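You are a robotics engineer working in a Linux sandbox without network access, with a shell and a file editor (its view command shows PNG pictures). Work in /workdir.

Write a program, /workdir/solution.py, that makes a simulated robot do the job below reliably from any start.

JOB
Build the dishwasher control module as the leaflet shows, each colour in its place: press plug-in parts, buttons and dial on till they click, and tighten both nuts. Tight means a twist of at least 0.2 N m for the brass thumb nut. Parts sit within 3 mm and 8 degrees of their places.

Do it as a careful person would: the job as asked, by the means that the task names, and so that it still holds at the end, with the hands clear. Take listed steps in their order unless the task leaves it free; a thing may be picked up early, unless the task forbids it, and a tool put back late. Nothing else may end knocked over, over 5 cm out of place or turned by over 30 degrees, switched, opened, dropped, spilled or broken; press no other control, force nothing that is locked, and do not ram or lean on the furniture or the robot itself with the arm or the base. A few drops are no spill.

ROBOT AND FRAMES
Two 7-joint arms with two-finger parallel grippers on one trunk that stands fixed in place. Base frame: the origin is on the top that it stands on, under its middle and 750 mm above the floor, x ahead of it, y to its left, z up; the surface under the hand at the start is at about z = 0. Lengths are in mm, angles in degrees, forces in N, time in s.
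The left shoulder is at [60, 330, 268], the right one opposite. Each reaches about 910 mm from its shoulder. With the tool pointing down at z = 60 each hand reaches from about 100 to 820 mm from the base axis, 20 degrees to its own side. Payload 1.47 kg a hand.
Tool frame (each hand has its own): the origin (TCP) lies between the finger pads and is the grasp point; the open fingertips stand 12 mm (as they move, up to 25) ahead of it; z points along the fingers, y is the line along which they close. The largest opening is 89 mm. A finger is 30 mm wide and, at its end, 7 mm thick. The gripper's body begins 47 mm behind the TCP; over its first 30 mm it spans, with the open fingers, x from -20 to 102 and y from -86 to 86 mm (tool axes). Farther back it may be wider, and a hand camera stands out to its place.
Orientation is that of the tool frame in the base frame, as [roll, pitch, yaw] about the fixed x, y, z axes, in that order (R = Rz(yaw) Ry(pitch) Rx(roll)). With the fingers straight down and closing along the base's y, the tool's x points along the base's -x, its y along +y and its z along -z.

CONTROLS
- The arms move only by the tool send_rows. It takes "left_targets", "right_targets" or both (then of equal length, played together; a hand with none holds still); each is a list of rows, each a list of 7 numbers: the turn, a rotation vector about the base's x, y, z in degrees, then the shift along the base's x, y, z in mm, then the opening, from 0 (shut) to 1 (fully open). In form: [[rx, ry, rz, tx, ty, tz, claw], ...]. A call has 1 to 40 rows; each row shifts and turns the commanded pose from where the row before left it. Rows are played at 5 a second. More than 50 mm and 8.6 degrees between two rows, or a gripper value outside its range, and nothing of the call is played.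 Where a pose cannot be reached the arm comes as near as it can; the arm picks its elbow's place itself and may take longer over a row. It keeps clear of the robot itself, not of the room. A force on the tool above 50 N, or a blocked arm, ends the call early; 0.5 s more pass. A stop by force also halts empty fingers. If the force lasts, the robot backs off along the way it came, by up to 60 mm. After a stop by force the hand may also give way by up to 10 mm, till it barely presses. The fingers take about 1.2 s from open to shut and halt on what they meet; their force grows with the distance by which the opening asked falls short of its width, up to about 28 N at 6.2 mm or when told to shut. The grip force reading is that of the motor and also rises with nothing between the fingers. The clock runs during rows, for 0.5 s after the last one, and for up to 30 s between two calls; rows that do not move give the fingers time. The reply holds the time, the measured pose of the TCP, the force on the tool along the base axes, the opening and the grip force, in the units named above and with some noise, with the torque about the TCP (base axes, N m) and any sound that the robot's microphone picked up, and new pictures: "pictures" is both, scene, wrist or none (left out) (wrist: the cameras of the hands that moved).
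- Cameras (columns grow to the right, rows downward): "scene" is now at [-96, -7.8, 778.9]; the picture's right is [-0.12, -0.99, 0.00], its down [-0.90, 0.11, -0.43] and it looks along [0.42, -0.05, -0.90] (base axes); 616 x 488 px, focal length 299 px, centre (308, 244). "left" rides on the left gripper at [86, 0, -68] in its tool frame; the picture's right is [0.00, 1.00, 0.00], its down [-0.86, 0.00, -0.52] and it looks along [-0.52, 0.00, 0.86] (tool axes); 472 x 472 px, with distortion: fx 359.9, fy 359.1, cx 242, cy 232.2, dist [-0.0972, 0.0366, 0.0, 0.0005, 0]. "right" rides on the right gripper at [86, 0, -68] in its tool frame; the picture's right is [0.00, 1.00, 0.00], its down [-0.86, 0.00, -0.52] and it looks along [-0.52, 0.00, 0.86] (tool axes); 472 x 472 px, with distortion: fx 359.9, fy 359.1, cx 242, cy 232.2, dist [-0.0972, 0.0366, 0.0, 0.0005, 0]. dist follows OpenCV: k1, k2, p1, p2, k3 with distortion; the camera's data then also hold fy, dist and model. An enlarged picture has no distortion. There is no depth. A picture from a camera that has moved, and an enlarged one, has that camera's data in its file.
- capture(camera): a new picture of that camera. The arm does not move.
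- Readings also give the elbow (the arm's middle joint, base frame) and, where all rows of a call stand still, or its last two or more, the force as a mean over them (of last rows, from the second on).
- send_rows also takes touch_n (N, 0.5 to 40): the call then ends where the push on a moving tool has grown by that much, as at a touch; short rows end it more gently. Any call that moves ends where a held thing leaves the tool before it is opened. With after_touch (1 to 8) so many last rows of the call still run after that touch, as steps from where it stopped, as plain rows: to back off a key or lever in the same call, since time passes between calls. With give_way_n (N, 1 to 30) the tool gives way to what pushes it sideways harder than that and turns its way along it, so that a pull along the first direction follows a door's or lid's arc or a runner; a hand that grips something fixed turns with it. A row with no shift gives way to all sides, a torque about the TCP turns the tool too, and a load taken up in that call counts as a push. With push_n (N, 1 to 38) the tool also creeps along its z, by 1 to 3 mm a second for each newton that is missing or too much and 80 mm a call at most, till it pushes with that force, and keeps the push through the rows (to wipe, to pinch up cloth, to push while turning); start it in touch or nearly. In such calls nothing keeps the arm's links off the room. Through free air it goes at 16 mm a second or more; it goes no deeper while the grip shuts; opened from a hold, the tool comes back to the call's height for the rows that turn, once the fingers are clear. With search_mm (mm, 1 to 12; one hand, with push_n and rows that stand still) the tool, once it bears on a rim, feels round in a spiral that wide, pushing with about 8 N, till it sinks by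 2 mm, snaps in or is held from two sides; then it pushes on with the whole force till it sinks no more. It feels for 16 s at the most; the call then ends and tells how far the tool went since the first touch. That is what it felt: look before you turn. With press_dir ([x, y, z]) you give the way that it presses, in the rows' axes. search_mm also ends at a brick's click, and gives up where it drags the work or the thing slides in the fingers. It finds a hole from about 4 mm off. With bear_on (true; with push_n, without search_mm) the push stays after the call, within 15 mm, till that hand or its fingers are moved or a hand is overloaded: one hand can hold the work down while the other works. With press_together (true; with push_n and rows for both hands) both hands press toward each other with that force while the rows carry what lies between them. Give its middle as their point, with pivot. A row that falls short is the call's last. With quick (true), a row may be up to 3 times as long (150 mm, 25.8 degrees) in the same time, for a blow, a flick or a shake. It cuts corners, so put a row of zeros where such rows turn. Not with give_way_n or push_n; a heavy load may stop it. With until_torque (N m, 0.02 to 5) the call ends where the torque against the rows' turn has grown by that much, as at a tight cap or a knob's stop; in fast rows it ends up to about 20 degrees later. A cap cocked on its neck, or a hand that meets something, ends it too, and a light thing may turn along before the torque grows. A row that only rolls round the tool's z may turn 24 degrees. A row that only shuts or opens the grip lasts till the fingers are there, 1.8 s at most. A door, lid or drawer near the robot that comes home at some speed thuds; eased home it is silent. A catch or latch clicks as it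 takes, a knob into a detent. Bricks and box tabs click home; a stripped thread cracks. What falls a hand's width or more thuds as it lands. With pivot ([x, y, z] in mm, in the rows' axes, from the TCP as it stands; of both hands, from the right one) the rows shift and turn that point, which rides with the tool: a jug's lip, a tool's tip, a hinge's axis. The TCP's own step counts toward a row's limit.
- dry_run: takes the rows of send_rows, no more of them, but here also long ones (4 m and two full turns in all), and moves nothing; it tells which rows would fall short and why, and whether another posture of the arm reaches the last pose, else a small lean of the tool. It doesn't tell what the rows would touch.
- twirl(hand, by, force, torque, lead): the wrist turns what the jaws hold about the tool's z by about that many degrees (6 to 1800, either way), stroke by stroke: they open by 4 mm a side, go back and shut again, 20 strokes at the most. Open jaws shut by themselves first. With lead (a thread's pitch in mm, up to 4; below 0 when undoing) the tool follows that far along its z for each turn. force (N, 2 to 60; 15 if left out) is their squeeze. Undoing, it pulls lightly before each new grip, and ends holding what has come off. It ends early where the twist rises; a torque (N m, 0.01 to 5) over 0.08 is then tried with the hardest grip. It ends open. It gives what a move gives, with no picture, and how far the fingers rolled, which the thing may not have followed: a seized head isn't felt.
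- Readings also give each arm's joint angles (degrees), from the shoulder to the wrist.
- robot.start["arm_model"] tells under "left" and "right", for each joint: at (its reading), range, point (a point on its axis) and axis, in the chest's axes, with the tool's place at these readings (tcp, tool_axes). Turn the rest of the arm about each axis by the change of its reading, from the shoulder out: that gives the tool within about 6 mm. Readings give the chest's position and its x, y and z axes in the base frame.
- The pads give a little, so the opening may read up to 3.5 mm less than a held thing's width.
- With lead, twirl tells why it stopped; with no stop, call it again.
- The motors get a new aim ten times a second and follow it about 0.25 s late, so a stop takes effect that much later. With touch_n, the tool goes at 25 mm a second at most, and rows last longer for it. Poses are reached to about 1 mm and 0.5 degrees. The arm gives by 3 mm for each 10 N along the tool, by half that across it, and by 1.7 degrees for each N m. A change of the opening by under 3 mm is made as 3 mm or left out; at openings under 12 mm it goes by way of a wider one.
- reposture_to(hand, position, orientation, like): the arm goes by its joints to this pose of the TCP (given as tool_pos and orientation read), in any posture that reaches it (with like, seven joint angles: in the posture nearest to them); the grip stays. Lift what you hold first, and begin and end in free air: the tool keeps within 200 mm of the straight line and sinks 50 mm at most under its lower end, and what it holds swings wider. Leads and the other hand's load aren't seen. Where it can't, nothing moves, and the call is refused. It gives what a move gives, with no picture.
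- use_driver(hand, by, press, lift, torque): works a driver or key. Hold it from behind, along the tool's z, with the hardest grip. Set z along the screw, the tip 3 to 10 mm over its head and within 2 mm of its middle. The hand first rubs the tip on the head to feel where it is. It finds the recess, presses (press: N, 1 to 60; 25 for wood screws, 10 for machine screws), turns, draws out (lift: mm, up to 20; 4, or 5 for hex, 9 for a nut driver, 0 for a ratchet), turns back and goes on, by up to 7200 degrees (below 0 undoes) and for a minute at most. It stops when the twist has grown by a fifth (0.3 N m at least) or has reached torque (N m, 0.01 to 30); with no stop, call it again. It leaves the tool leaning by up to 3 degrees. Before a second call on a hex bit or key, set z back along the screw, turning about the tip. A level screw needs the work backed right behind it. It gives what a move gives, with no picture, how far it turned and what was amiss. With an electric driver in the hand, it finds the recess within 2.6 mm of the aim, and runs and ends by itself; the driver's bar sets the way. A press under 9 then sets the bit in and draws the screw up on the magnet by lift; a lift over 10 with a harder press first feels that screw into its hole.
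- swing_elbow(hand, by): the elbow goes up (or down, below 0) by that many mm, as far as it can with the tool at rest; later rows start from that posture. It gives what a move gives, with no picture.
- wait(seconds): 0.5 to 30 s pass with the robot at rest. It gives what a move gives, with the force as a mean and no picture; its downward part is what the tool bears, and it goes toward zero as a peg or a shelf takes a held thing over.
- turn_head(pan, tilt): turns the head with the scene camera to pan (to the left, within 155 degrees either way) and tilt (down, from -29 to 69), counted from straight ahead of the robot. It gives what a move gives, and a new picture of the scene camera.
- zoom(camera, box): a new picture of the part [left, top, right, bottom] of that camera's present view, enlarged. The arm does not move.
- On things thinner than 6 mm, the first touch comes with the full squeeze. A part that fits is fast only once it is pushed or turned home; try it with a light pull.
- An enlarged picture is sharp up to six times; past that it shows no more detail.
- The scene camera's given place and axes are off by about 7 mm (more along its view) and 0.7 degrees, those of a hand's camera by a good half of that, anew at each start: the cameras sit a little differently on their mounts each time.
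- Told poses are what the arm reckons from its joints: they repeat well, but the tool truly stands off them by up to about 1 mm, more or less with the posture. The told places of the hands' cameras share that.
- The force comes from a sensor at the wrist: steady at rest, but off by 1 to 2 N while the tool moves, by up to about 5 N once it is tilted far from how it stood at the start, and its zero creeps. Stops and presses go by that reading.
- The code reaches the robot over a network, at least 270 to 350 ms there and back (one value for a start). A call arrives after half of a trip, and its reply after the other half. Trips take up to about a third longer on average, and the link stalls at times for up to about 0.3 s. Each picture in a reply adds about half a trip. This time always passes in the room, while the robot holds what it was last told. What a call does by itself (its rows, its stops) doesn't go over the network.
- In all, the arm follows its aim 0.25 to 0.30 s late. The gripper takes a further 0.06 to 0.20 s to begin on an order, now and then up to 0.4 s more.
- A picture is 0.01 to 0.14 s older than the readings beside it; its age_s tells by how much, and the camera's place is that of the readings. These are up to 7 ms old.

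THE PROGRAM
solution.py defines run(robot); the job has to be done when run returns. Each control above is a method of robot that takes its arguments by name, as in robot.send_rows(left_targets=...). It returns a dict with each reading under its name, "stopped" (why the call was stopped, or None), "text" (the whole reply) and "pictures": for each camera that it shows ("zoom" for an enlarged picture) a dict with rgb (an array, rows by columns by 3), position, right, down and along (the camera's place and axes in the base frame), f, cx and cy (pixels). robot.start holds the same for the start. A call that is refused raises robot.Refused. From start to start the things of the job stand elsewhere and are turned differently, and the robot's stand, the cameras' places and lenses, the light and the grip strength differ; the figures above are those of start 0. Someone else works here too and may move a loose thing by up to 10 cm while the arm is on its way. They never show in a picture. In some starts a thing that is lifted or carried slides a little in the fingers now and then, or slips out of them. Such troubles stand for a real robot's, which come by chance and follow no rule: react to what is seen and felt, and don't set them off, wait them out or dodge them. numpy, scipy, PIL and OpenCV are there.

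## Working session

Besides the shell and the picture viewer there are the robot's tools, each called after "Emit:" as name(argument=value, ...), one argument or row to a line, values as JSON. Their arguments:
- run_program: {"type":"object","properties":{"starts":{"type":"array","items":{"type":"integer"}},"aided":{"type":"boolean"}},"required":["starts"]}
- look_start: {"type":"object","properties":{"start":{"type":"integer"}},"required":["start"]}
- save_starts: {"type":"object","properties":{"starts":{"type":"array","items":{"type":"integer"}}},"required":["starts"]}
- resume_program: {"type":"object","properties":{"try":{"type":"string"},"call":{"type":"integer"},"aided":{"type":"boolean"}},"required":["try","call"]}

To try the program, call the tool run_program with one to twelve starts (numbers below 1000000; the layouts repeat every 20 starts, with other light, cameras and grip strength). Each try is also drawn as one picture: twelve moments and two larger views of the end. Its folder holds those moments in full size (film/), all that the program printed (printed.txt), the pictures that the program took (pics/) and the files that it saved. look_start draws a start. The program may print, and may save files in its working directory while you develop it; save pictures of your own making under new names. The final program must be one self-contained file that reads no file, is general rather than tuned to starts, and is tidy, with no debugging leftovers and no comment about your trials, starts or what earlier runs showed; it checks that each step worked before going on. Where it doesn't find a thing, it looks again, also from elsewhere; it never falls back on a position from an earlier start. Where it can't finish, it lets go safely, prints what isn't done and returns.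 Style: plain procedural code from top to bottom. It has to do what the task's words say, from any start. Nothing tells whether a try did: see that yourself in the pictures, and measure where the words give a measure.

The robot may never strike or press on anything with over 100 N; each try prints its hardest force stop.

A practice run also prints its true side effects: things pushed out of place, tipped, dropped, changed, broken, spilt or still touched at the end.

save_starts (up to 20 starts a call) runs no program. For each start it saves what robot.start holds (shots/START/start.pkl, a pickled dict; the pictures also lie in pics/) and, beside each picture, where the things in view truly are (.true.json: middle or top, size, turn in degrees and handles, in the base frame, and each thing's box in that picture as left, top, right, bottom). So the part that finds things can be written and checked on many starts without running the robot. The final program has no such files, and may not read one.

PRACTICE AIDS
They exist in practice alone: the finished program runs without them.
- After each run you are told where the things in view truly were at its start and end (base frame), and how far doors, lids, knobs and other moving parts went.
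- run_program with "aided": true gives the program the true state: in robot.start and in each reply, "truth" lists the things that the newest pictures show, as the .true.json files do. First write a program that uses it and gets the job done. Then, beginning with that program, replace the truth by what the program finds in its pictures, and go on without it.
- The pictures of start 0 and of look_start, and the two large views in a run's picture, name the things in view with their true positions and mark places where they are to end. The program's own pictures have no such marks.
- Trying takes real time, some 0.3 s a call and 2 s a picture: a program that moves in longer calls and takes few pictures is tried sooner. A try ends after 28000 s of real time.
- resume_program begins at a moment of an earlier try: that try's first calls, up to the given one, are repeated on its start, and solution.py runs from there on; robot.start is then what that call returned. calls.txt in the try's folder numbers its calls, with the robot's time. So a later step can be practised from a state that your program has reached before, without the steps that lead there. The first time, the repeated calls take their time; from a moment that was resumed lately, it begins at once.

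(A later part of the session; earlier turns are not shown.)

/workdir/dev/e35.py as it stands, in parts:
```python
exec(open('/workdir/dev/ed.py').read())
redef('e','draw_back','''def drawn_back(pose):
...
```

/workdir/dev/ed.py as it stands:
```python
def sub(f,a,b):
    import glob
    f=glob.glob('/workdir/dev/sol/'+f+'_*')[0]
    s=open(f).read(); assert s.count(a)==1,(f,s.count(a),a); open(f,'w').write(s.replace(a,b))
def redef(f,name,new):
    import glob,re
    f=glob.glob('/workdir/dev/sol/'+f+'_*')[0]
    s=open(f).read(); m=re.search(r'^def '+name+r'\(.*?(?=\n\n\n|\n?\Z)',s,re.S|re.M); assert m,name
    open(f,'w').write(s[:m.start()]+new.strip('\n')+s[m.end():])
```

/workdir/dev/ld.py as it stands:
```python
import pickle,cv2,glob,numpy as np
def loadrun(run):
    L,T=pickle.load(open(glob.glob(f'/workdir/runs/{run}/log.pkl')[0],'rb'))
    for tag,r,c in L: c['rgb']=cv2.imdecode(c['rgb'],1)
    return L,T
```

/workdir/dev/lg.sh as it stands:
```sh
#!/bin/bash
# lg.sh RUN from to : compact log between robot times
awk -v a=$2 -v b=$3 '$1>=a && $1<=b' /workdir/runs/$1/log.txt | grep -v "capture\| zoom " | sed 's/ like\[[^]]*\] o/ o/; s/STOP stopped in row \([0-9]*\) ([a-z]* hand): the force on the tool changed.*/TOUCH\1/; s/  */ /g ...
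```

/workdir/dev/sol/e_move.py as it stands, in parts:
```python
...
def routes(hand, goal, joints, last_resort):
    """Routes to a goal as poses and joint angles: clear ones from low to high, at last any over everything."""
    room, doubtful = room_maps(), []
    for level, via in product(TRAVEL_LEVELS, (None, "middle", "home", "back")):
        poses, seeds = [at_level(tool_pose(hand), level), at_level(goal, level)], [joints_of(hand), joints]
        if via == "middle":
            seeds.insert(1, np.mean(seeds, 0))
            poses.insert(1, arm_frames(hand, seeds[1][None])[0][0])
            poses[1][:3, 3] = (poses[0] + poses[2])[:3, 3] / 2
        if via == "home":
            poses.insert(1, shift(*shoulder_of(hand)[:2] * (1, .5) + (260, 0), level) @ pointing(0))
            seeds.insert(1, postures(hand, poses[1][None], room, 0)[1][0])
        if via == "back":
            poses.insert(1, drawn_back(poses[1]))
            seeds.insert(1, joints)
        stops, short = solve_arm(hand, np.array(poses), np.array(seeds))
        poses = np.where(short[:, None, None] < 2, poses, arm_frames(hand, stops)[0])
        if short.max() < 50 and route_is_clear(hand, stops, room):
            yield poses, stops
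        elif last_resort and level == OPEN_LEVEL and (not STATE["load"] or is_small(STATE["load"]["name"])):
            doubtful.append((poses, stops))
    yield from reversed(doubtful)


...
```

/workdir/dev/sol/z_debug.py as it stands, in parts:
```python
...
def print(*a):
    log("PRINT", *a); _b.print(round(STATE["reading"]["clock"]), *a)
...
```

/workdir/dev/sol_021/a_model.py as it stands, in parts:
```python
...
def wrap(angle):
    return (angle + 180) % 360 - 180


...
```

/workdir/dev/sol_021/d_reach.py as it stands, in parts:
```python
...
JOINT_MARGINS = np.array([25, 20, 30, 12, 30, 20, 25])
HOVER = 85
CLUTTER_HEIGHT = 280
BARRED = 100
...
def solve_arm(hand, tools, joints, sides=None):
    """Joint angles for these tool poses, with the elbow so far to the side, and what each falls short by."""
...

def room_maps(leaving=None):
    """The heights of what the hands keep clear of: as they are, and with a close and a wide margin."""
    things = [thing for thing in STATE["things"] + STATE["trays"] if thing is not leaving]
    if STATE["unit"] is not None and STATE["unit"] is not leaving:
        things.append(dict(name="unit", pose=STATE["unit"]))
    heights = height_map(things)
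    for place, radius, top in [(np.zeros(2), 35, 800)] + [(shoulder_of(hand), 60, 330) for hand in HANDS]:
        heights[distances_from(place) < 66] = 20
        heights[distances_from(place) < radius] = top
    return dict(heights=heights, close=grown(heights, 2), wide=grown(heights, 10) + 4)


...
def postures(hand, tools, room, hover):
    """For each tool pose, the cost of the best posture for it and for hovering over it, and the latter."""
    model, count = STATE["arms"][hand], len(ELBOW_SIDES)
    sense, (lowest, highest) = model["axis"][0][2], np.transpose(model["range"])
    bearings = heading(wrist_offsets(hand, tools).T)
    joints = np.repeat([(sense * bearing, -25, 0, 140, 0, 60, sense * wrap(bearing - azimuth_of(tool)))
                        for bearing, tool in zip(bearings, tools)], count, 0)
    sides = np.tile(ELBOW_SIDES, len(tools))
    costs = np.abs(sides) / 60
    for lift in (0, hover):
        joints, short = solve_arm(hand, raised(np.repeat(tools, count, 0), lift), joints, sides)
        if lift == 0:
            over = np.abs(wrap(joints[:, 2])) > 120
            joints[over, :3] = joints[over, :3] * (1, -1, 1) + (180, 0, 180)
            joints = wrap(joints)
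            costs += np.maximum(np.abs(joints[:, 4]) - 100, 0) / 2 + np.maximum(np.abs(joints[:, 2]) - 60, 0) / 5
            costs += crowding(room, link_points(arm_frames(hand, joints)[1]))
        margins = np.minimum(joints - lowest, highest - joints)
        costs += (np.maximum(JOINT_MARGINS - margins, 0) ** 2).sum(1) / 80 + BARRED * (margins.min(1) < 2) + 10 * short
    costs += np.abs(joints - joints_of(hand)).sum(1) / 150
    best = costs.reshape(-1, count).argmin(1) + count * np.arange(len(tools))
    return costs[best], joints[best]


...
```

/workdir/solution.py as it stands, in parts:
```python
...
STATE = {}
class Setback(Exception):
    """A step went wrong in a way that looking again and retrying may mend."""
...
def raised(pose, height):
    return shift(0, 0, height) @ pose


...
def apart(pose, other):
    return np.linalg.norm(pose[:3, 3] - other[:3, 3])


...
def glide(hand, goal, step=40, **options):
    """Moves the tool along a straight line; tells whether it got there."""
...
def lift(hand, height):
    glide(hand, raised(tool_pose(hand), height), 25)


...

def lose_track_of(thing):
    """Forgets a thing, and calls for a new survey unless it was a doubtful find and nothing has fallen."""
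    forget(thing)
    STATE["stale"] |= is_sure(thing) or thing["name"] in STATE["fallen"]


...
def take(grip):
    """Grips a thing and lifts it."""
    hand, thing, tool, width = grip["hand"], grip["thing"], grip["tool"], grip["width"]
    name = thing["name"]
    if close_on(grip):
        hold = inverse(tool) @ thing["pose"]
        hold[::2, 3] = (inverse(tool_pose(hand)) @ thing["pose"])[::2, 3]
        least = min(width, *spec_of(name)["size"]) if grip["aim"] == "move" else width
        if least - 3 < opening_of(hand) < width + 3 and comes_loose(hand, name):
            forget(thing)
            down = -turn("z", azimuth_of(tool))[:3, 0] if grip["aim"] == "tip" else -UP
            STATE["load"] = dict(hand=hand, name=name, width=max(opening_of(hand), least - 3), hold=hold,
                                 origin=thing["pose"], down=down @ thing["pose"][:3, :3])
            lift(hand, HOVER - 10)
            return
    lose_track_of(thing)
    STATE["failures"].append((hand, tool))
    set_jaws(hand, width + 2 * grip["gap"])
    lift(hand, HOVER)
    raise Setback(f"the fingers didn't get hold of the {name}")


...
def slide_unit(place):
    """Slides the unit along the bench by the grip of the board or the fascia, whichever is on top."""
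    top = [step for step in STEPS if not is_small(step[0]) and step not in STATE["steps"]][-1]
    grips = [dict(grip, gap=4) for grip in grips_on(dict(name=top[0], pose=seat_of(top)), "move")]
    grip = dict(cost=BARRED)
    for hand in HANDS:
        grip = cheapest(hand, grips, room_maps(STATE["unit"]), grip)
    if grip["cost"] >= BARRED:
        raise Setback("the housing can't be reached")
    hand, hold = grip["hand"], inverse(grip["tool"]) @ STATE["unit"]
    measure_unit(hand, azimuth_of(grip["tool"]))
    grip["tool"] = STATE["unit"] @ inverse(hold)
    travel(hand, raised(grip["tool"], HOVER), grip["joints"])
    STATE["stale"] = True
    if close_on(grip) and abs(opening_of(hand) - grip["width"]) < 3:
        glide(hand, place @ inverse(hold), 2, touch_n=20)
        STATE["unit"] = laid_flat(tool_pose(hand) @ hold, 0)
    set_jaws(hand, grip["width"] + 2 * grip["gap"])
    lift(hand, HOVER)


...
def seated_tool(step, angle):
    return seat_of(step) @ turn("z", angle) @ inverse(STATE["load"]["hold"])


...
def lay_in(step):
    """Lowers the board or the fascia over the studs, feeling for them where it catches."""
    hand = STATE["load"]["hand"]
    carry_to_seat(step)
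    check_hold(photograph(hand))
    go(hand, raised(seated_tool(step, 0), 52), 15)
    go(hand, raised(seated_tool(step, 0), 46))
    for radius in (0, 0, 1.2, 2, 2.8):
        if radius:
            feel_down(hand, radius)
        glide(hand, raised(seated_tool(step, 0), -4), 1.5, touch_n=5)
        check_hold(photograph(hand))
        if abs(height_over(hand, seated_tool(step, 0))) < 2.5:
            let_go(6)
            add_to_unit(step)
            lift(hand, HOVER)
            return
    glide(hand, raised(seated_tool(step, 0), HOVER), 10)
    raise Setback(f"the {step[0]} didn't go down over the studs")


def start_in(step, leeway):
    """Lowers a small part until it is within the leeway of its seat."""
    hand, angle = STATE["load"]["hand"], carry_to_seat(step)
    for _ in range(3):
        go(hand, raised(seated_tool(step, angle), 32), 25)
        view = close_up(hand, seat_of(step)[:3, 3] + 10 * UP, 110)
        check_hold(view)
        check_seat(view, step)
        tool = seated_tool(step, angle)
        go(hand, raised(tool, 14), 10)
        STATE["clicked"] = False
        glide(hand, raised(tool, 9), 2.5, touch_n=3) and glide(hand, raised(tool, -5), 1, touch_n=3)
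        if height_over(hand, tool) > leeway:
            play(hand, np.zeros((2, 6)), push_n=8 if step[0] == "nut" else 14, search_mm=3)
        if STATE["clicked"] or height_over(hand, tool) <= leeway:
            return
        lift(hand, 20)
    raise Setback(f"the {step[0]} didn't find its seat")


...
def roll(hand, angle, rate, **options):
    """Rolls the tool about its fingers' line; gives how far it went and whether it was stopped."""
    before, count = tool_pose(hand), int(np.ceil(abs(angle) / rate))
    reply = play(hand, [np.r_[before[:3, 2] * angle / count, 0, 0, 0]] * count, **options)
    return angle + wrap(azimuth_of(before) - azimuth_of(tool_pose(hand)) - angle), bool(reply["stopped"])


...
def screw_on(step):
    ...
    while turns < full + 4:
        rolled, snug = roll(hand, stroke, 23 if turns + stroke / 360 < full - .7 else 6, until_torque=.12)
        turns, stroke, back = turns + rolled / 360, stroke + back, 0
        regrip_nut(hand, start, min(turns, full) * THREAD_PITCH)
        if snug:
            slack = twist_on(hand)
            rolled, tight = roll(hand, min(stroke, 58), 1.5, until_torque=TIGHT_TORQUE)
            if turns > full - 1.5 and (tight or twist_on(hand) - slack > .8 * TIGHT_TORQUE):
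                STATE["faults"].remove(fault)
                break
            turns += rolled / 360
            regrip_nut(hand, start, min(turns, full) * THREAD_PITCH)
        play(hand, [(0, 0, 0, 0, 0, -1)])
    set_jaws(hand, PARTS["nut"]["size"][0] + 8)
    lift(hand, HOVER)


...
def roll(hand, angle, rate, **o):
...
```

```bash
cd /workdir; cat > dev/e36.py <<'E'
exec(open('/workdir/dev/ed.py').read())
sub('d','''def room_maps(leaving=None):''','''def untwisted(joints):
    """For rows of joint angles, those that give the same posture with the upper arm twisted less."""
    return wrap(np.where(np.abs(wrap(joints[:, 2:3])) > 120, joints * (1, -1, 1, 1, 1, 1, 1) + HALF_TURNS, joints))


def room_maps(leaving=None):''')
sub('d','''HOVER = 85
''','''HALF_TURNS = np.array([180, 0, 180, 0, 0, 0, 0])
HOVER = 85
''')
sub('d','''            over = np.abs(wrap(joints[:, 2])) > 120
            joints[over, :3] = joints[over, :3] * (1, -1, 1) + (180, 0, 180)
            joints = wrap(joints)
''','''            joints = untwisted(joints)
''')
sub('e','''        stops, short = solve_arm(hand, np.array(poses), np.array(seeds))
''','''        stops, short = solve_arm(hand, np.array(poses), np.array(seeds))
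        stops[1:] = untwisted(stops[1:])
''')
E
python3 dev/e36.py
(OMP_NUM_THREADS=1 python3 dev/mock.py 0 1 2 3 4 > /tmp/m1.txt 2>&1 &  OMP_NUM_THREADS=1 python3 dev/mock.py 5 6 7 8 9 > /tmp/m2.txt 2>&1; wait); cat /tmp/m1.txt /tmp/m2.txt | grep "start\|DRAW\|DOUBT\|Setback\|repost\|Error" | awk '/start/{n=0} /DRAW/{n++; if(n<3) next} {print}' | cut -c1-250; grep -h "repo" runs/02[01]_start*/log.txt | python3 -c "
import sys,re
import numpy as np
n=0
for l in sys.stdin:
    m=re.search(r'j\[([^]]*)\] like\[([^]]*)\]',l)
    if m:
        a,b=[np.array(x.split(),float) for x in m.groups()]
        if abs(b[2])>100 or abs(a-b).max()>25: print(l[:170].strip()); n+=1
print(n)" | tail -30
```

```text
start 0
{'rows': 231, 'repost': 70, 'z300': 5, 'z250': 3, 'z200': 10, 'z100': 47, 'z150': 5} 0 33
start 1
   DRAWBACK left [359. 266. 122.]
{'rows': 286, 'repost': 93, 'z300': 6, 'z250': 24, 'z200': 10, 'z100': 47, 'z150': 5, 'z400': 1} 0 45
start 2
   DRAWBACK right [ 424. -286.  116.]
   DOUBTFUL right [ 290. -286.  320.  290. -264.  320.  378. -264.  320.] [-185.   68.  178.  155.   17.   78.  128.] [ -2. -63.  -2. 152.  21.  80. 115.] [ -2. -42.  -1. 143.  23.  69. 111.]
{'rows': 311, 'repost': 107, 'z300': 10, 'z250': 14, 'z200': 16, 'z150': 10, 'z100': 57} 0 50
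start 3
{'rows': 341, 'repost': 98, 'z300': 10, 'z250': 17, 'z200': 10, 'z100': 50, 'z150': 11} 0 53
start 4
   DRAWBACK right [ 290. -330.  320.]
   DOUBTFUL right [ 290. -330.  320.  230. -660.  340.  230. -660.  340.] [-128.   61.  152.  139.  -25.   98. -146.] [-63. -21.  -0. 119.  -0.  82.  -3.] [-63. -21.  -0. 119.  -0.  82.  -3.]
{'rows': 263, 'repost': 90, 'z300': 13, 'z250': 10, 'z200': 7, 'z100': 46, 'z150': 14} 0 41
start 5
{'rows': 277, 'repost': 87, 'z300': 5, 'z250': 13, 'z200': 9, 'z100': 54, 'z150': 5, 'z400': 1} 0 42
start 6
   DRAWBACK left [290. 339. 320.]
   DOUBTFUL left [290. 339. 320. 230. 660. 340. 230. 660. 340.] [-145.   56.  158.  140.  -18.   93. -158.] [-63. -21.  -0. 119.  -0.  82.  -3.] [-63. -21.  -0. 119.  -0.  82.  -3.]
{'rows': 306, 'repost': 106, 'z300': 13, 'z250': 18, 'z200': 13, 'z100': 54, 'z150': 8} 0 50
start 7
   DRAWBACK left [ 249. -162.  140.]
   DOUBTFUL left [ 249. -162.  320.  290.  283.  320.  480.  283.  320.] [69. 10. -0. 90.  0. 80. 59.] [ 33. -41.  -9. 135. 168. -62.  15.] [-92.  14. 109. 104. 163. -56.   8.]
   DRAWBACK left [480. 283. 116.]
   DOUBTFUL left [290. 283. 320. 290.  79. 320. 355.  79. 320.] [-148.   41.  171.  135.  169.  -61.   13.] [ 34. -30.  -2. 133.  25.  77.  86.] [ 27. -19.  -1. 124.  25.  78.  80.]
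{'rows': 282, 'repost': 85, 'z300': 10, 'z250': 5, 'z200': 9, 'z100': 55, 'z150': 6} 0 45
start 8
   DRAWBACK left [374. 404. 122.]
{'rows': 253, 'repost': 86, 'z300': 7, 'z250': 18, 'z200': 9, 'z100': 44, 'z150': 7, 'z400': 1} 0 40
start 9
{'rows': 293, 'repost': 102, 'z300': 26, 'z250': 13, 'z200': 12, 'z100': 43, 'z150': 8} 0 45
1136.9 #572 r repo 0  [473.3 144.6 317.3] az-81 t1.9 j[ 80.  62. -96.  49.  69. 111. 106.] like[  80.   64. -101.   49.   74.  113.  105.] o 88.8
1249.6 #640 r repo 0  [474.  144.8 317.2] az-79 t2.3 j[ 80.  62. -96.  48.  69. 111. 105.] like[  80.   64. -101.   49.   74.  113.  104.] o 88.8
782.8 #364 l repo 0  [340.5  25.3 115.6] az-67 t21.5 j[ 173.   17. -116.  156.   45.   12.  -53.] like[ 185.   13. -131.  157.   29.    9.  -41.] o 14.0
789.8 #367 l repo 0  [338.   22.1 199.7] az-31 t42.0 j[ 175.   50. -108.  158.   10.   17.   19.] like[ 183.   37. -122.  157.  -32.   20.   49.] o 14.0
807.1 #375 l repo 0  [342.7  14.9 114.8] az21 t11.4 j[ 172.   14. -117.  155.   28.   11.   53.] like[ 176.   12. -122.  155.   23.   10.   58.] o 24.0
226.5 #112 l repo 0  [513.4 263.1 319.8] az154 t-0.1 j[ 107.   18. -108.  106.   17.   80.  149.] like[ 113.   13. -112.  106.   13.   79.  152.] o 45.6
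197.4 #104 l repo 0  [147.4 262.  150.1] az124 t57.0 j[ 159.   32. -109.  152.   10.   97.  151.] like[ 165.   26. -114.  152.    7.   96.  157.] o 46.4
216.2 #115 l repo 0  [147.1 263.  150.1] az123 t56.9 j[ 160.   32. -109.  152.   10.   97.  151.] like[ 165.   26. -114.  152.    6.   96.  156.] o 45.6
8
```

```bash
cd /workdir; dev/lg.sh 021_start3 190 330 170 | grep -v "identify\|dry\|surety" | head -60; for r in 3 23 0; do echo == $r; cat runs/021_start$r/printed.txt | head -20; done
```

```text
 190.7 #103 l repo 0 [226.1 -85.4 140.3] az-3 t-14.9 j[ 60. 8. 2. 122. 15. 59. 51.] o 33.9 
 190.7 TEST OFFSET board 0.9 -0.6 -0.02
 190.7 check_hold board q0.64 [ 0.6 -0.1 0.4 -0.1 0.1 0. ] slid q0.67 [ 0.4 -0.1 0.9 -0.3 0.1 0. ]
 190.7 seated_tool [226.2 -86.3 55.6] az-3 t-15.1
 194.0 #105 l send 4 [225.7 -86.3 107.2] az-3 t-15.4 F[0.3, -0.3, -2.1] o 33.9 
 194.0 seated_tool [226.2 -86.3 55.6] az-3 t-15.1
 195.3 #106 l send 2 [225.9 -86.8 101.5] az-3 t-14.8 F[0.4, 0.0, -2.1] o 33.9 
 195.3 seated_tool [226.2 -86.3 55.6] az-3 t-15.1
 197.4 #107 l send 35 {touch_n: 5} [225.9 -86.6 95. ] az-3 t-14.8 F[-0.3, 0.0, -2.0] o 33.9 TOUCH6
 197.4 check_hold board q0.66 [-0.2 0.3 -0.3 0.1 0. -0. ] slid q0.69 [-0.1 0.3 -0.7 0. 0. -0. ]
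 197.4 seated_tool [226.3 -85.9 55.2] az-3 t-15.1
 197.4 seated_tool [226.3 -85.9 55.2] az-3 t-15.1
 204.9 #109 l send 31 {touch_n: 5} [226.1 -86.1 55.6] az-3 t-15.3 F[0.2, -0.2, -2.0] o 33.9 TOUCH29
 204.9 check_hold board q0.67 [-0.4 0.1 -0.2 -0.1 0.1 -0. ] slid q0.68 [-0.3 0.1 -0.4 -0.1 0.1 -0. ]
 204.9 seated_tool [226.7 -85.9 54.9] az-3 t-15.2
 207.2 #111 l send 1 [226.1 -86.1 55.7] az-3 t-15.3 F[0.2, -0.3, -0.1] o 45.6 
 207.2 add_to_unit DONE (board, 0, 0, 18) clicked False
 209.1 #112 l send 5 [226. -86.3 139.9] az-3 t-15.3 F[0.0, -0.1, -0.1] o 45.6 
 209.1 == ROUND (blue plug, 58, 42, 22)
 209.1 plan_grip blue plug cost 49.8 left move gap5 [146.9 263.2 27.8] az123 t57.0
 211.7 #113 l send 2 [226. -86.2 150.2] az-3 t-15.3 F[0.4, -0.2, -0.1] o 45.6 
 214.3 #114 l repo 0 [186.9 88.5 150.4] az64 t18.4 j[128. 10. -70. 128. 9. 90. 109.] o 45.6 
 216.2 #115 l repo 0 [147.1 263. 150.1] az123 t56.9 j[ 160. 32. -109. 152. 10. 97. 151.] o 45.6 
 217.5 #116 l send 2 [146.7 263.5 112.7] az123 t57.4 F[0.0, -0.3, -0.1] o 45.6 
 217.5 plan_grip blue plug cost 46.5 left move gap5 [149.6 263. 27.9] az124 t57.0
 220.8 #118 l send 1 [146.7 263.4 112.7] az123 t57.2 F[-0.1, -0.1, 0.0] o 24.3 
 222.1 #119 l send 4 [147.1 263.1 95.6] az123 t57.2 F[-0.1, -0.2, -0.2] o 24.3 
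 223.8 #120 l send 4 [147.2 262.6 145.5] az123 t57.1 F[0.0, -0.3, -0.7] o 24.3 
 223.8 PRINT Setback: the left hand didnt get where it was sent
 223.8 == ROUND (blue plug, 58, 42, 22)
 223.8 plan_grip blue plug cost 49.4 right move gap5 [153. 258. 27.9] az124 t57.0
 227.4 #121 l send 8 [147.4 263.2 257.7] az123 t57.0 F[-0.2, -0.1, -0.4] Tz-0.03 o 24.3 
 231.2 #122 l repo 0 [320.1 165. 319.7] az-0 t0.0 j[ 32. -34. 0. 132. 0. 82. 32.] o 24.3 
 234.1 #123 l repo 0 [229.7 660.2 339.8] az60 t-0.1 j[-65. -21. 2. 119. 0. 82. -3.] o 24.3 
 234.1 plan_grip blue plug cost 59.5 left move gap5 [150.6 261.6 30.9] az-56 t-25.0
 242.8 #124 l repo 0 [150.9 261.5 259.9] az-56 t-25.1 j[ 44. -53. 2. 151. -4. 107. -11.] o 24.3 
 244.7 #125 l send 5 [149.8 261.9 116.6] az-56 t-25.0 F[-0.1, 0.1, 0.2] o 24.3 
 244.7 plan_grip blue plug cost 56.8 left move gap5 [149.3 262.6 31. ] az-56 t-25.0
 247.9 #127 l send 1 [149.9 261.9 116.6] az-56 t-24.9 F[-0.2, -0.1, 0.2] o 24.3 
 249.6 #128 l send 4 [149.6 261.8 62.4] az-56 t-25.0 F[0.1, 0.1, 0.0] o 24.3 
 251.8 #129 l send 7 {touch_n: 4} [149.7 262.6 37.6] az-56 t-25.0 F[0.0, -0.6, -0.3] o 24.3 
 253.5 #130 l send 4 {touch_n: 4} [149.5 262.4 30.5] az-56 t-25.3 F[0.0, -0.2, -0.3] o 24.3 
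 255.2 #131 l send 1 [149.4 262.5 30.5] az-56 t-25.3 F[0.0, -0.2, 0.2] o 14.1 
 256.9 #132 l send 4 {touch_n: 9} [150. 262.3 40.4] az-56 t-25.1 F[0.1, -0.2, 0.1] o 14.1 
 258.8 #133 l send 5 [148.8 262.6 115.5] az-56 t-25.2 F[-0.1, -0.1, -0.2] o 14.1 
 258.8 plan_setting_down cost 4.4 [320. 239.6 44.4] az270 t-25.0
 260.9 #134 l repo 0 [320.3 239.2 129.5] az-90 t-25.0 j[ 34. -19. 1. 153. -23. 62. -41.] o 14.1 
 262.6 #135 l send 4 [319.7 239.5 74.5] az270 t-25.0 F[0.1, -0.3, -0.2] o 14.1 
 265.1 #136 l send 9 {touch_n: 4} [320.1 239.3 50.3] az270 t-25.1 F[-0.2, -0.4, 2.0] o 14.1 TOUCH8
 266.4 #137 l send 1 [320. 239.3 50.2] az270 t-25.1 F[-0.1, -0.5, 0.1] o 24.0 
 268.3 #138 l send 5 [319.5 239.6 135. ] az-90 t-25.0 F[0.1, -0.6, -0.1] o 24.0 
 268.3 == ROUND (blue plug, 58, 42, 22)
 268.3 plan_grip blue plug cost 1.6 left tip gap5 [320.1 261.6 36.6] az90 t-10.0
 272.3 #139 l repo 0 [320.4 261.2 122.2] az90 t-9.9 j[ 8. -34. 1. 166. 14. 46. 88.] o 24.0 
 272.3 plan_grip blue plug cost 1.8 left tip gap5 [306.2 259.2 36.6] az132 t-10.0
 276.2 #141 l repo 0 [306.2 258.8 121.5] az132 t-9.9 j[ 11. -44. 2. 174. 10. 42. 138.] o 24.0 
 276.2 plan_grip blue plug cost 1.4 left tip gap5 [306.1 259. 36.9] az133 t-10.0
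 279.7 #143 l send 1 [306.4 259. 122. ] az132 t-9.9 F[0.2, -0.4, -0.1] o 20.8 
 281.4 #144 l send 4 [305.6 259.3 69. ] az133 t-9.9 F[0.1, -0.2, -0.1] o 20.8 
 283.7 #145 l send 7 {touch_n: 4} [306.6 259.1 42.1] az133 t-10.0 F[0.0, -0.2, 0.3] o 20.8 
== 3
224 Setback: the left hand didn't get where it was sent
288 Setback: the fingers didn't get hold of the blue plug
378 Setback: the fingers didn't get hold of the blue plug
459 Setback: the fingers didn't get hold of the blue plug
552 Setback: the fingers didn't get hold of the blue plug
630 Setback: the blue plug isn't where it was
736 Setback: the fingers didn't get hold of the blue plug
825 Setback: the fingers didn't get hold of the blue plug
901 Setback: the fingers didn't get hold of the blue plug
987 Setback: the fingers didn't get hold of the blue plug
== 23
205 Setback: the left hand didn't get where it was sent
265 Setback: the fingers didn't get hold of the blue plug
346 Setback: the fingers didn't get hold of the blue plug
421 Setback: the fingers didn't get hold of the blue plug
507 Setback: the fingers didn't get hold of the blue plug
608 Setback: the fingers didn't get hold of the blue plug
726 Setback: the fingers didn't get hold of the blue plug
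804 Setback: the fingers didn't get hold of the blue plug
887 Setback: the fingers didn't get hold of the blue plug
1005 Setback: the fingers didn't get hold of the blue plug
== 0
602 The module is built.
```

```bash
cd /workdir; for r in runs/021_start*; do echo == $r; grep -B5 "slide_unit" $r/log.txt | grep "touch_n': 20\|slide_unit" | cut -c1-230 | sed 's/  */ /g'; grep "TEST CURVE" $r/log.txt | sed 's/np.float64//g' | cut -c1-260; done
```

```text
== runs/021_start0
  555.5 TEST CURVE [(13.8), (-0.05), (0.5, 0.29), (2.0, 0.25), (3.8, 0.24), (4.9, 0.24), (6.7, 0.37)]
== runs/021_start13
 433.6 #206 l send 15 {'touch_n': 20} [218.4 -84.8 80.1] az260 t0.6 F[-14.3, -8.5, 0.9] Tz-0.07 o 12.0 
 437.9 slide_unit goal [235.7 -81.2 0. ] yaw80.6 lean0.0 now [225.5 -86.9 0. ] yaw79.8 lean0.0 (1.0s)
  748.0 TEST CURVE [(36.5), (-0.12), (0.6, 0.19), (2.1, 0.13), (3.6, 0.26), (5.1, 0.21), (6.4, 0.26), (8.2, 0.24), (9.3, 0.27), (11.1, 0.24), (12.4, 0.23), (14.1, 0.23), (15.4, 0.21), (17.4, 0.2), (18.7, 0.23), (19.9, 0.2)]
== runs/021_start15
 246.4 #116 l send 22 {'touch_n': 20} [ 215.1 -112.6 55. ] az-81 t0.9 F[-7.6, -10.2, -0.6] Tz0.06 o 33.9 
 250.0 slide_unit goal [ 220.7 -104.9 -0. ] yaw-170.5 lean0.0 now [ 215. -113.4 0. ] yaw-171.3 lean0.0 (1.1s)
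== runs/021_start16
  684.2 TEST CURVE [(25.1), (-0.17), (0.4, 0.28), (2.3, 0.17), (3.5, 0.14), (5.1, 0.24), (6.5, 0.2), (8.0, 0.23), (9.3, 0.42)]
== runs/021_start2
 243.2 #127 l send 22 {'touch_n': 20} [ 252.3 -155.7 52.9] az-86 t0.2 F[0.1, 0.4, -0.1] Tz-0.05 o 34.1 STOP stopped in row 10 (left hand): the force on the tool changed by as much as 
 246.8 slide_unit goal [ 283.4 -136.7 -0. ] yaw-175.2 lean0.0 now [ 251.9 -155.9 0. ] yaw-175.6 lean0.0 (0.9s)
 371.6 #204 l send 20 {'touch_n': 20} [ 273.8 -140.8 53.8] az-86 t0.4 F[-10.5, -6.7, 0.4] Tz0.14 o 34.1 
 375.2 slide_unit goal [ 283.4 -136.7 -0. ] yaw-175.2 lean0.0 now [ 273.5 -141.2 0. ] yaw-176.2 lean0.0 (1.0s)
  772.1 TEST CURVE [(36.0), (-0.05), (0.5, 0.27), (2.1, 0.3), (3.5, 0.29), (4.9, 0.31), (6.4, 0.31), (8.1, 0.28), (9.3, 0.38)]
== runs/021_start23
== runs/021_start3
== runs/021_start35
 700.2 #321 l send 22 {'touch_n': 20} [ 214.7 -111.5 55.1] az-80 t1.2 F[-7.9, -10.8, -0.9] Tz-0.04 o 34.0 
 703.7 slide_unit goal [ 220.2 -104.3 0. ] yaw-169.4 lean0.0 now [ 214.1 -112.7 0. ] yaw-170.1 lean0.0 (0.9s)
 1137.8 TEST CURVE [(22.5), (-0.02), (0.8, 0.21), (2.2, 0.21), (3.9, 0.3), (5.2, 0.25), (6.7, 0.35)]
== runs/021_start4
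== runs/021_start9
 590.9 #285 l send 16 {'touch_n': 20} [198.4 -66.8 79.6] az-75 t0.8 F[-6.8, -10.3, 0.2] Tz0.03 o 12.0 
 594.7 slide_unit goal [196. -63.9 -0. ] yaw-74.8 lean0.0 now [190.4 -70. 0. ] yaw-75.4 lean0.0 (1.1s)
  562.3 TEST CURVE [(45.7), (-0.05), (0.9, 0.22), (2.2, 0.41)]
```

```bash
cd /workdir; for r in $(ls runs | grep 021_); do echo == $r; dev/lg.sh $r 0 2000 200 | awk '/TEST OFFSET/{p=1; print; next} p&&/touch_n: 5|push_n: 5/{print $1,$2,$6,$7,$8,$9,$10,$11,$12,$13,$14,$15,$16,$NF} p&&/seated_tool/{s=$0} p&&/DONE|PRINT/{print s; print; p=0}' | cut -c1-130; done
```

```text
== 021_start0
 189.0 TEST OFFSET board 0.1 1.1 0.43
200.2 #101 {touch_n: 5} [ 257.2 -121.5 56.7] az235 t-15.8 F[-0.3, 0.3, -2.0] TOUCH33
 200.2 seated_tool [ 256.2 -120.7 54.9] az235 t-15.6
 202.3 add_to_unit DONE (board, 0, 0, 18) clicked False
 342.7 TEST OFFSET fascia -0.7 -0.9 -0.07
352.3 #173 {touch_n: 5} [ 255.6 -123.7 88.9] az144 t-0.2 F[1.8, -2.8, -1.8] TOUCH26
354.7 #175 {touch_n: 5} [ 255.6 -124.2 86.1] az144 t-0.1 F[0.3, -0.4, -2.3] TOUCH5
362.2 #177 {push_n: 5} [ 255.5 -123.9 78.9] az144 t0.0 F[2.3, -3.0, 2.7] 12.1
363.6 #178 {touch_n: 5} [ 255.4 -124.1 79. ] az144 t0.0 F[0.4, -0.7, TOUCH3
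 363.6 seated_tool [ 254.5 -123.6 78.7] az144 t-0.3
 365.8 add_to_unit DONE (fascia, 0, 0, 24) clicked True
== 021_start13
 201.0 TEST OFFSET board 1.3 -0.1 0.07
212.3 #107 {touch_n: 5} [204.6 -95. 55.1] az171 t-15.0 F[0.1, -0.2, -2.2] o TOUCH33
 212.3 seated_tool [205.5 -94.3 54. ] az171 t-15.2
 214.8 add_to_unit DONE (board, 0, 0, 18) clicked False
 390.8 TEST OFFSET fascia -0.2 -1.2 0.36
402.3 #191 {touch_n: 5} [203.7 -93.5 78.8] az81 t-0.1 F[0.0, -0.7, -2.3] o TOUCH33
 402.3 seated_tool [203.3 -95.2 78. ] az81 t-0.1
 404.6 add_to_unit DONE (fascia, 0, 0, 24) clicked True
== 021_start15
 199.8 TEST OFFSET board 1.0 0.6 0.05
213.8 #101 {touch_n: 5} [ 201.4 -147.3 55.9] az-81 t-14.5 F[0.2, -0.7, -2.4] TOUCH32
 213.8 seated_tool [ 201.3 -146.9 54.7] az-81 t-14.6
 216.2 add_to_unit DONE (board, 0, 0, 18) clicked False
 513.3 TEST OFFSET fascia 1.1 -1.2 -0.19
523.1 #228 {touch_n: 5} [ 216.6 -122.2 89.9] az188 t-0.0 F[0.1, 0.2, -1.9] TOUCH27
524.8 #230 {touch_n: 5} [ 217. -122.2 90.1] az188 t-0.0 F[-0.8, 0.8, -0.5] TOUCH2
532.4 #232 {push_n: 5} [ 216.7 -122.6 79.8] az189 t0.1 F[-4.2, 0.9, 3.2] 12.1
533.7 #233 {touch_n: 5} [ 216.4 -122.6 79.9] az189 t0.1 F[-0.2, 1.1, -2.3] TOUCH2
 533.7 seated_tool [ 216.8 -122.6 79.3] az188 t-0.1
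 535.9 add_to_unit DONE (fascia, 0, 0, 24) clicked True
== 021_start16
 193.2 TEST OFFSET board 1.3 0.0 0.39
204.4 #105 {touch_n: 5} [ 225.4 -101.3 55.6] az67 t-15.3 F[-0.1, 0.1, -2.1] TOUCH34
 204.4 seated_tool [ 225.9 -100.8 54.2] az67 t-15.5
 206.6 add_to_unit DONE (board, 0, 0, 18) clicked False
 468.2 TEST OFFSET fascia -0.1 -1.5 -0.39
479.3 #248 {touch_n: 5} [ 224.4 -100.7 79. ] az157 t0.2 F[0.3, 0.9, TOUCH33
 479.3 seated_tool [ 224.9 -101.6 78.4] az156 t0.4
 481.4 add_to_unit DONE (fascia, 0, 0, 24) clicked True
== 021_start2
 195.7 TEST OFFSET board 1.3 -0.4 -0.29
201.6 #106 {touch_n: 5} [ 249.3 -166.1 94.4] az-85 t-15.4 F[-0.6, -0.5, -1.9] TOUCH7
203.7 #108 {touch_n: 5} [ 249.5 -165.8 94.6] az-85 t-15.3 F[-0.2, -0.2, -2.0] TOUCH3
211.3 #110 {push_n: 5} [ 248.8 -166.6 67.6] az-85 t-15.6 F[-3.3, 0.2, -0.7] 34.1
213.4 #111 {touch_n: 5} [ 248.9 -165.9 60.5] az-85 t-15.4 F[-3.3, 0.4, -1.9] TOUCH6
221.0 #113 {push_n: 5} [ 248.9 -166.1 55. ] az-85 t-15.4 F[-4.4, 1.7, 34.1
222.4 #114 {touch_n: 5} [ 248.9 -165.8 55.2] az-85 t-15.4 F[-2.8, -0.2, -1.4] TOUCH3
 222.4 seated_tool [ 249.7 -165.3 54.3] az-86 t-15.3
 224.7 add_to_unit DONE (board, 0, 0, 18) clicked False
 559.6 TEST OFFSET fascia -0.2 -1.1 -0.14
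570.6 #294 {touch_n: 5} [ 274.4 -150.4 78.5] az3 t0.0 F[-0.1, -0.5, -0.2] TOUCH33
 570.6 seated_tool [ 273.7 -150.6 78.4] az4 t-0.1
 572.8 add_to_unit DONE (fascia, 0, 0, 24) clicked True
== 021_start23
 174.5 TEST OFFSET board 0.7 0.8 -0.36
186.5 #98 {touch_n: 5} [225.9 -85.6 53.9] az-3 t-15.3 F[1.0, -0.1, -2.1] Tz0.03 TOUCH34
 186.5 seated_tool [225.9 -85.7 54.2] az-3 t-15.2
 188.7 add_to_unit DONE (board, 0, 0, 18) clicked False
== 021_start3
 190.7 TEST OFFSET board 0.9 -0.6 -0.02
197.4 #107 {touch_n: 5} [225.9 -86.6 95. ] az-3 t-14.8 F[-0.3, 0.0, -2.0] TOUCH6
204.9 #109 {touch_n: 5} [226.1 -86.1 55.6] az-3 t-15.3 F[0.2, -0.2, -2.0] o TOUCH29
 204.9 seated_tool [226.7 -85.9 54.9] az-3 t-15.2
 207.2 add_to_unit DONE (board, 0, 0, 18) clicked False
== 021_start35
 322.5 TEST OFFSET board -1.0 1.1 -0.07
334.8 #173 {touch_n: 5} [ 199.6 -147.3 93.2] az-80 t-15.1 F[1.6, -0.5, -1.9] 34.0
342.3 #175 {touch_n: 5} [ 199.6 -147.3 93.2] az-80 t-15.1 F[1.5, -0.9, -1.3] 34.0
344.1 #177 {push_n: 5} [ 199.6 -147.4 92. ] az-80 t-15.0 F[1.1, -1.8, 34.0
350.7 #178 {touch_n: 5} [ 199.6 -147.4 91.9] az-80 t-15.0 F[1.6, -2.6, -0.2] 34.0
352.4 #180 {push_n: 5} [ 199.6 -147.3 91.9] az-80 t-14.9 F[3.4, -4.7, 0.8] 34.0
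359.1 #181 {touch_n: 5} [ 199.6 -147.3 91.9] az-80 t-14.9 F[4.2, -3.4, -0.9] 34.0
361.4 #183 {push_n: 5} [ 199.3 -147.2 88.5] az-80 t-14.5 F[2.6, -7.5, 0.5] 34.0
367.7 #184 {touch_n: 5} [ 199.3 -147.2 88.2] az-80 t-14.5 F[3.3, -6.9, -0.3] 34.0
 367.7 seated_tool [ 198.7 -146.5 54.3] az-80 t-15.1
 370.6 PRINT Setback: the board didnt go down over the studs
 492.9 TEST OFFSET board -1.2 1.1 0.1
499.4 #239 {touch_n: 5} [ 199.1 -146.7 99.4] az-80 t-16.0 F[0.2, 0.0, -1.9] TOUCH7
501.6 #241 {touch_n: 5} [ 199.1 -147.1 98.9] az-80 t-16.0 F[0.1, -0.1, -2.1] TOUCH3
504.1 #243 {push_n: 5} [ 199.6 -147.1 95.7] az-80 t-15.6 F[3.8, -6.3, 0.3] 34.0
510.8 #244 {touch_n: 5} [ 199.5 -147. 95.4] az-80 t-15.5 F[4.0, -6.7, 0.0] 34.0
512.6 #246 {push_n: 5} [ 199.5 -147. 95.3] az-80 t-15.5 F[3.9, -5.6, -1.3] 34.0
519.2 #247 {touch_n: 5} [ 199.3 -147.3 94.8] az-80 t-15.5 F[4.3, -6.1, -0.5] 34.0
521.6 #249 {push_n: 5} [ 199.2 -147. 92.1] az-80 t-15.3 F[4.4, -10.0, 1.0] 34.0
527.9 #250 {touch_n: 5} [ 199.2 -146.9 91.9] az-80 t-15.3 F[4.8, -10.1, 0.4] 34.0
 527.9 seated_tool [ 198.5 -146.5 58.2] az-80 t-16.4
 530.8 PRINT Setback: the board didnt go down over the studs
 652.6 TEST OFFSET board 1.7 -0.3 0.37
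660.6 #304 {touch_n: 5} [ 200.1 -146.1 94.2] az-80 t-15.0 F[0.1, -0.4, -1.8] TOUCH6
667.7 #306 {touch_n: 5} [ 200.2 -146.7 55.7] az-79 t-14.9 F[-0.1, -0.6, -1.7] TOUCH28
 667.7 seated_tool [ 200.3 -146.6 54.3] az-79 t-15.0
 669.7 add_to_unit DONE (board, 0, 0, 18) clicked False
 929.1 TEST OFFSET fascia 0.7 -0.8 0.07
938.4 #429 {touch_n: 5} [ 215.4 -121.8 89. ] az190 t-0.2 F[0.4, -0.1, TOUCH25
940.3 #431 {touch_n: 5} [ 215.2 -121.8 88.6] az190 t-0.2 F[0.0, -0.2, -1.5] TOUCH3
947.7 #433 {push_n: 5} [ 215.2 -122.3 77.9] az190 t-0.3 F[-4.1, -1.5, 1.7] 12.0
949.0 #434 {touch_n: 5} [ 215. -122.4 78.1] az190 t-0.3 F[0.0, -0.6, -1.8] TOUCH2
 949.0 seated_tool [ 215.3 -122.9 77.7] az190 t-0.3
 951.0 add_to_unit DONE (fascia, 0, 0, 24) clicked True
== 021_start4
 197.9 TEST OFFSET board 0.7 -0.9 0.03
203.9 #107 {touch_n: 5} [164.8 59.7 94.8] az167 t-14.6 F[-1.2, 0.1, -0.8] Tz0.1 TOUCH6
206.2 #109 {touch_n: 5} [165. 59.5 95. ] az167 t-14.6 F[-1.0, -0.3, -0.7] TOUCH3
214.1 #111 {push_n: 5} [164.5 60. 83.2] az167 t-14.5 F[-6.7, 2.3, 1.3] Tz0.08 34.0
215.8 #112 {touch_n: 5} [164.5 60.1 79.4] az167 t-14.7 F[-3.7, 0.6, -2.3] Tz0.11 TOUCH4
223.8 #114 {push_n: 5} [164.7 59.6 59.1] az167 t-14.6 F[-5.4, 2.6, 1.0] Tz0.18 34.0
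225.4 #115 {touch_n: 5} [164.7 59.9 56.8] az167 t-14.7 F[-4.3, 1.5, -0.1] Tz0.09 TOUCH4
233.2 #117 {push_n: 5} [165.3 60. 55.1] az167 t-15.1 F[-3.3, 1.3, 2.0] Tz0.1 34.0
234.8 #118 {touch_n: 5} [165.2 60. 55.1] az167 t-15.1 F[-3.6, 1.4, 0.4] Tz0.22 TOUCH3
 234.8 seated_tool [165.8 60.1 54.3] az167 t-15.1
 237.6 add_to_unit DONE (board, 0, 0, 18) clicked False
== 021_start9
 181.9 TEST OFFSET board 1.2 -0.1 -0.24
188.0 #100 {touch_n: 5} [190.7 -85.6 94.8] az15 t-15.5 F[0.0, 0.5, -0.7] o TOUCH8
190.2 #102 {touch_n: 5} [190.4 -85.6 94.9] az15 t-15.2 F[0.0, 0.1, -0.6] o TOUCH3
197.9 #104 {push_n: 5} [189.8 -85.9 74.3] az15 t-15.7 F[-2.6, -1.2, -1.1] Tz0.27 34.0
201.6 #105 {touch_n: 5} [189.5 -86.2 55.7] az15 t-15.3 F[-0.5, 0.1, -2.1] Tz0.03 TOUCH14
 201.6 seated_tool [189.7 -85.6 54.6] az15 t-15.3
 203.9 add_to_unit DONE (board, 0, 0, 18) clicked False
 345.4 TEST OFFSET fascia -1.6 -0.1 -0.28
354.8 #167 {touch_n: 5} [189.6 -91.2 91.1] az-75 t-14.9 F[0.6, -1.3, 0.1] o TOUCH25
356.9 #169 {touch_n: 5} [189.8 -91.7 90.6] az-75 t-14.9 F[0.3, 0.3, -1.7] o TOUCH3
364.3 #171 {push_n: 5} [190.2 -91.9 80.1] az-75 t-14.8 F[3.4, -3.0, 3.5] Tz0.23 12.0
365.7 #172 {touch_n: 5} [190.3 -92.1 80.3] az-75 t-14.8 F[2.0, 0.5, -1.6] o TOUCH3
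 365.7 seated_tool [189.3 -91.9 79.6] az-75 t-15.0
 368.1 add_to_unit DONE (fascia, 0, 0, 24) clicked True
```

```bash
cd /workdir; for r in runs/020_start* runs/021_start*; do grep -B3 "'until_torque': 0.3" $r/log.txt | grep -o "Tz[-0-9.]* o [0-9.]*\|^--\|STOP\|send [0-9]* {'until" | tr '\n' ' ' | sed "s/--/\n/g; s/send //g; s/{'until//g" ; echo; done | grep -v "^ *$" | cut -c1-150; dev/lg.sh 021_start35 318 372 200 | grep -v "seated_tool\|check_hold" | head -8
```

```text
Tz0.0 o 33.9 Tz0.0 o 33.9 Tz0.01 o 25.6 39  Tz-0.08 o 25.6 STOP 
 Tz-0.02 o 33.9 Tz-0.02 o 33.9 Tz0.02 o 25.3 39  Tz-0.03 o 25.3 STOP 
Tz0.01 o 34.1 Tz0.01 o 34.1 Tz-0.02 o 25.1 39  Tz0.0 o 24.8 STOP 
 Tz0.01 o 34.1 Tz0.01 o 34.1 Tz0.01 o 24.8 39  Tz0.04 o 24.8 STOP 
Tz0.0 o 34.6 Tz-0.01 o 34.6 Tz-0.02 o 25.7 39  Tz-0.1 o 24.8 STOP 
 Tz0.0 o 34.0 Tz0.0 o 34.0 Tz0.02 o 26.1 39  Tz-0.13 o 24.8 STOP 
Tz0.0 o 34.4 Tz-0.01 o 34.4 Tz-0.01 o 25.5 39  Tz-0.03 o 25.5 STOP 
 Tz0.0 o 34.0 Tz0.0 o 34.0 Tz-0.01 o 25.2 39  Tz-0.09 o 25.5 STOP 
Tz0.03 o 34.0 Tz0.03 o 34.0 Tz0.1 o 24.8 39  Tz-0.14 o 24.8 STOP 
 Tz0.04 o 34.0 Tz0.04 o 34.0 Tz0.04 o 25.2 39  Tz-0.1 o 24.8 STOP 
Tz-0.01 o 34.9 Tz0.0 o 34.9 Tz0.0 o 25.9 39  Tz0.0 o 25.9 STOP 
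 Tz-0.01 o 33.8 Tz-0.01 o 33.8 Tz-0.02 o 24.8 39  Tz-0.05 o 24.8 STOP 
Tz0.0 o 34.0 Tz0.01 o 34.0 Tz0.02 o 25.2 39  Tz-0.09 o 24.8 STOP 
 Tz0.0 o 34.0 Tz0.0 o 34.0 Tz0.02 o 26.0 39  Tz-0.05 o 24.8 STOP 
Tz0.0 o 34.0 Tz-0.01 o 34.0 Tz-0.06 o 26.0 39  Tz-0.07 o 24.8 STOP 
 Tz-0.01 o 33.5 Tz-0.03 o 33.5 Tz-0.01 o 25.6 39  Tz-0.03 o 25.6 STOP 
Tz0.0 o 34.0 Tz0.0 o 34.0 Tz0.01 o 25.9 39  Tz-0.08 o 24.8 STOP 
 Tz0.0 o 34.0 Tz0.0 o 34.0 Tz-0.04 o 25.1 39  Tz-0.06 o 24.8 STOP 
Tz0.0 o 34.0 Tz0.0 o 34.0 Tz-0.03 o 24.8 39  Tz-0.08 o 24.8 STOP 
Tz-0.02 o 33.9 Tz-0.02 o 33.9 Tz-0.02 o 26.1 39  Tz-0.14 o 24.9 STOP 
Tz0.03 o 34.3 Tz0.03 o 34.3 Tz0.01 o 25.4 39  Tz0.29 o 26.1 
Tz0.0 o 33.9 Tz0.0 o 33.9 Tz-0.01 o 26.1 39  Tz-0.18 o 24.9 STOP 
Tz0.01 o 33.6 Tz0.0 o 33.6 Tz-0.07 o 25.9 39  Tz-0.12 o 24.7 STOP 
Tz-0.01 o 34.0 Tz-0.01 o 34.0 Tz-0.02 o 25.5 39  Tz-0.04 o 24.8 STOP 
Tz0.01 o 33.6 Tz0.01 o 33.6 Tz-0.04 o 25.6 39  Tz-0.09 o 24.8 STOP 
 318.8 #168 r send 5 [210.6 245.1 130.4] az2 t-15.0 F[0.2, 0.4, -1.9] o 34.0 
 318.8 dry ok
 318.8 dry ok
 322.5 #169 r repo 0 [ 200.4 -147.8 139.4] az-79 t-14.9 j[ 4. -68. 39. 173. 53. 75. 84.] o 34.0 
 322.5 TEST OFFSET board -1.0 1.1 -0.07
 325.3 #171 r send 4 [ 199.2 -146.7 105.7] az-80 t-15.0 F[0.2, 0.4, -2.0] o 34.0 
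 326.5 #172 r send 2 [ 198.9 -146.9 100.7] az-80 t-15.2 F[0.2, -0.2, -2.2] o 34.0 
 334.8 #173 r send 35 {touch_n: 5} [ 199.6 -147.3 93.2] az-80 t-15.1 F[1.6, -0.5, -1.9] Tz-0.04 o 34.0 
```

```bash
cd /workdir; cat > dev/e37.py <<'E'
exec(open('/workdir/dev/ed.py').read())
sub('g','''    lose_track_of(thing)
    STATE["failures"].append((hand, tool))
    set_jaws''','''    lose_track_of(thing)
    if any(apart(tool, pose) < 40 for _, pose in STATE["failures"]):
        STATE["things"] = []
    STATE["failures"].append((hand, tool))
    set_jaws''')
sub('g','''    """Grips a thing and lifts it."""''','''    """Grips a thing and lifts it. After a second miss in one place, every thing is looked for anew."""''')
sub('h','2, touch_n=20)','2, touch_n=28)')
sub('h','(0, 0, 1.2, 2, 2.8)','(0, 0, 1.2, 2, 2.8, 2.8)')
sub('h','''    glide(hand, raised(seated_tool(step, 0), HOVER), 10)
''','''    STATE["failures"].append((hand, seated_tool(step, 0)))
    glide(hand, raised(seated_tool(step, 0), HOVER), 10)
''')
sub('h','''        lift(hand, 20)
    raise Setback(f"the {step[0]} didn't find''','''        lift(hand, 20)
    STATE["failures"].append((hand, tool))
    raise Setback(f"the {step[0]} didn't find''')
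sub('h','''                STATE["faults"].remove(fault)
''','''                roll(hand, 6, 1.5)
                STATE["faults"].remove(fault)
''')
E
python3 dev/e37.py; python3 dev/build.py; cat dev/build.py; python3 -m pyflakes solution.py 2>/dev/null | head
```

```text
2201 lines; longest 120
import glob,sys
src='\n\n'.join(open(f).read() for f in sorted(glob.glob('/workdir/dev/sol/[a-y]_*.py')))
if 'final' not in sys.argv:
    src+=open('/workdir/dev/sol/z_debug.py').read()+''.join(a+'\n' for a in sys.argv[1:])
open('/workdir/solution.py','w').write(src)
print(len(src.splitlines()),'lines; longest',max(map(len,src.split('# ---- dev only')[0].splitlines())))
```

```bash
cd /workdir; python3 dev/build.py "CAP=3600"; (OMP_NUM_THREADS=1 timeout 300 python3 dev/mock.py 2 | tail -3 | cut -c1-200)
```

```text
2202 lines; longest 120
   DRAWBACK right [ 424. -286.  116.]
   DOUBTFUL right [ 290. -286.  320.  290. -442.  320.  346. -442.  320.] [-185.   68.  178.  155.   17.   78.  128.] [-41. -54.  -4. 148.  21.  80. 103.] [-36. -45.  -1. 144.  23.  72. 107.]
{'rows': 311, 'repost': 102, 'z300': 11, 'z250': 12, 'z200': 14, 'z100': 58, 'z400': 1, 'z150': 6} 0 51
```

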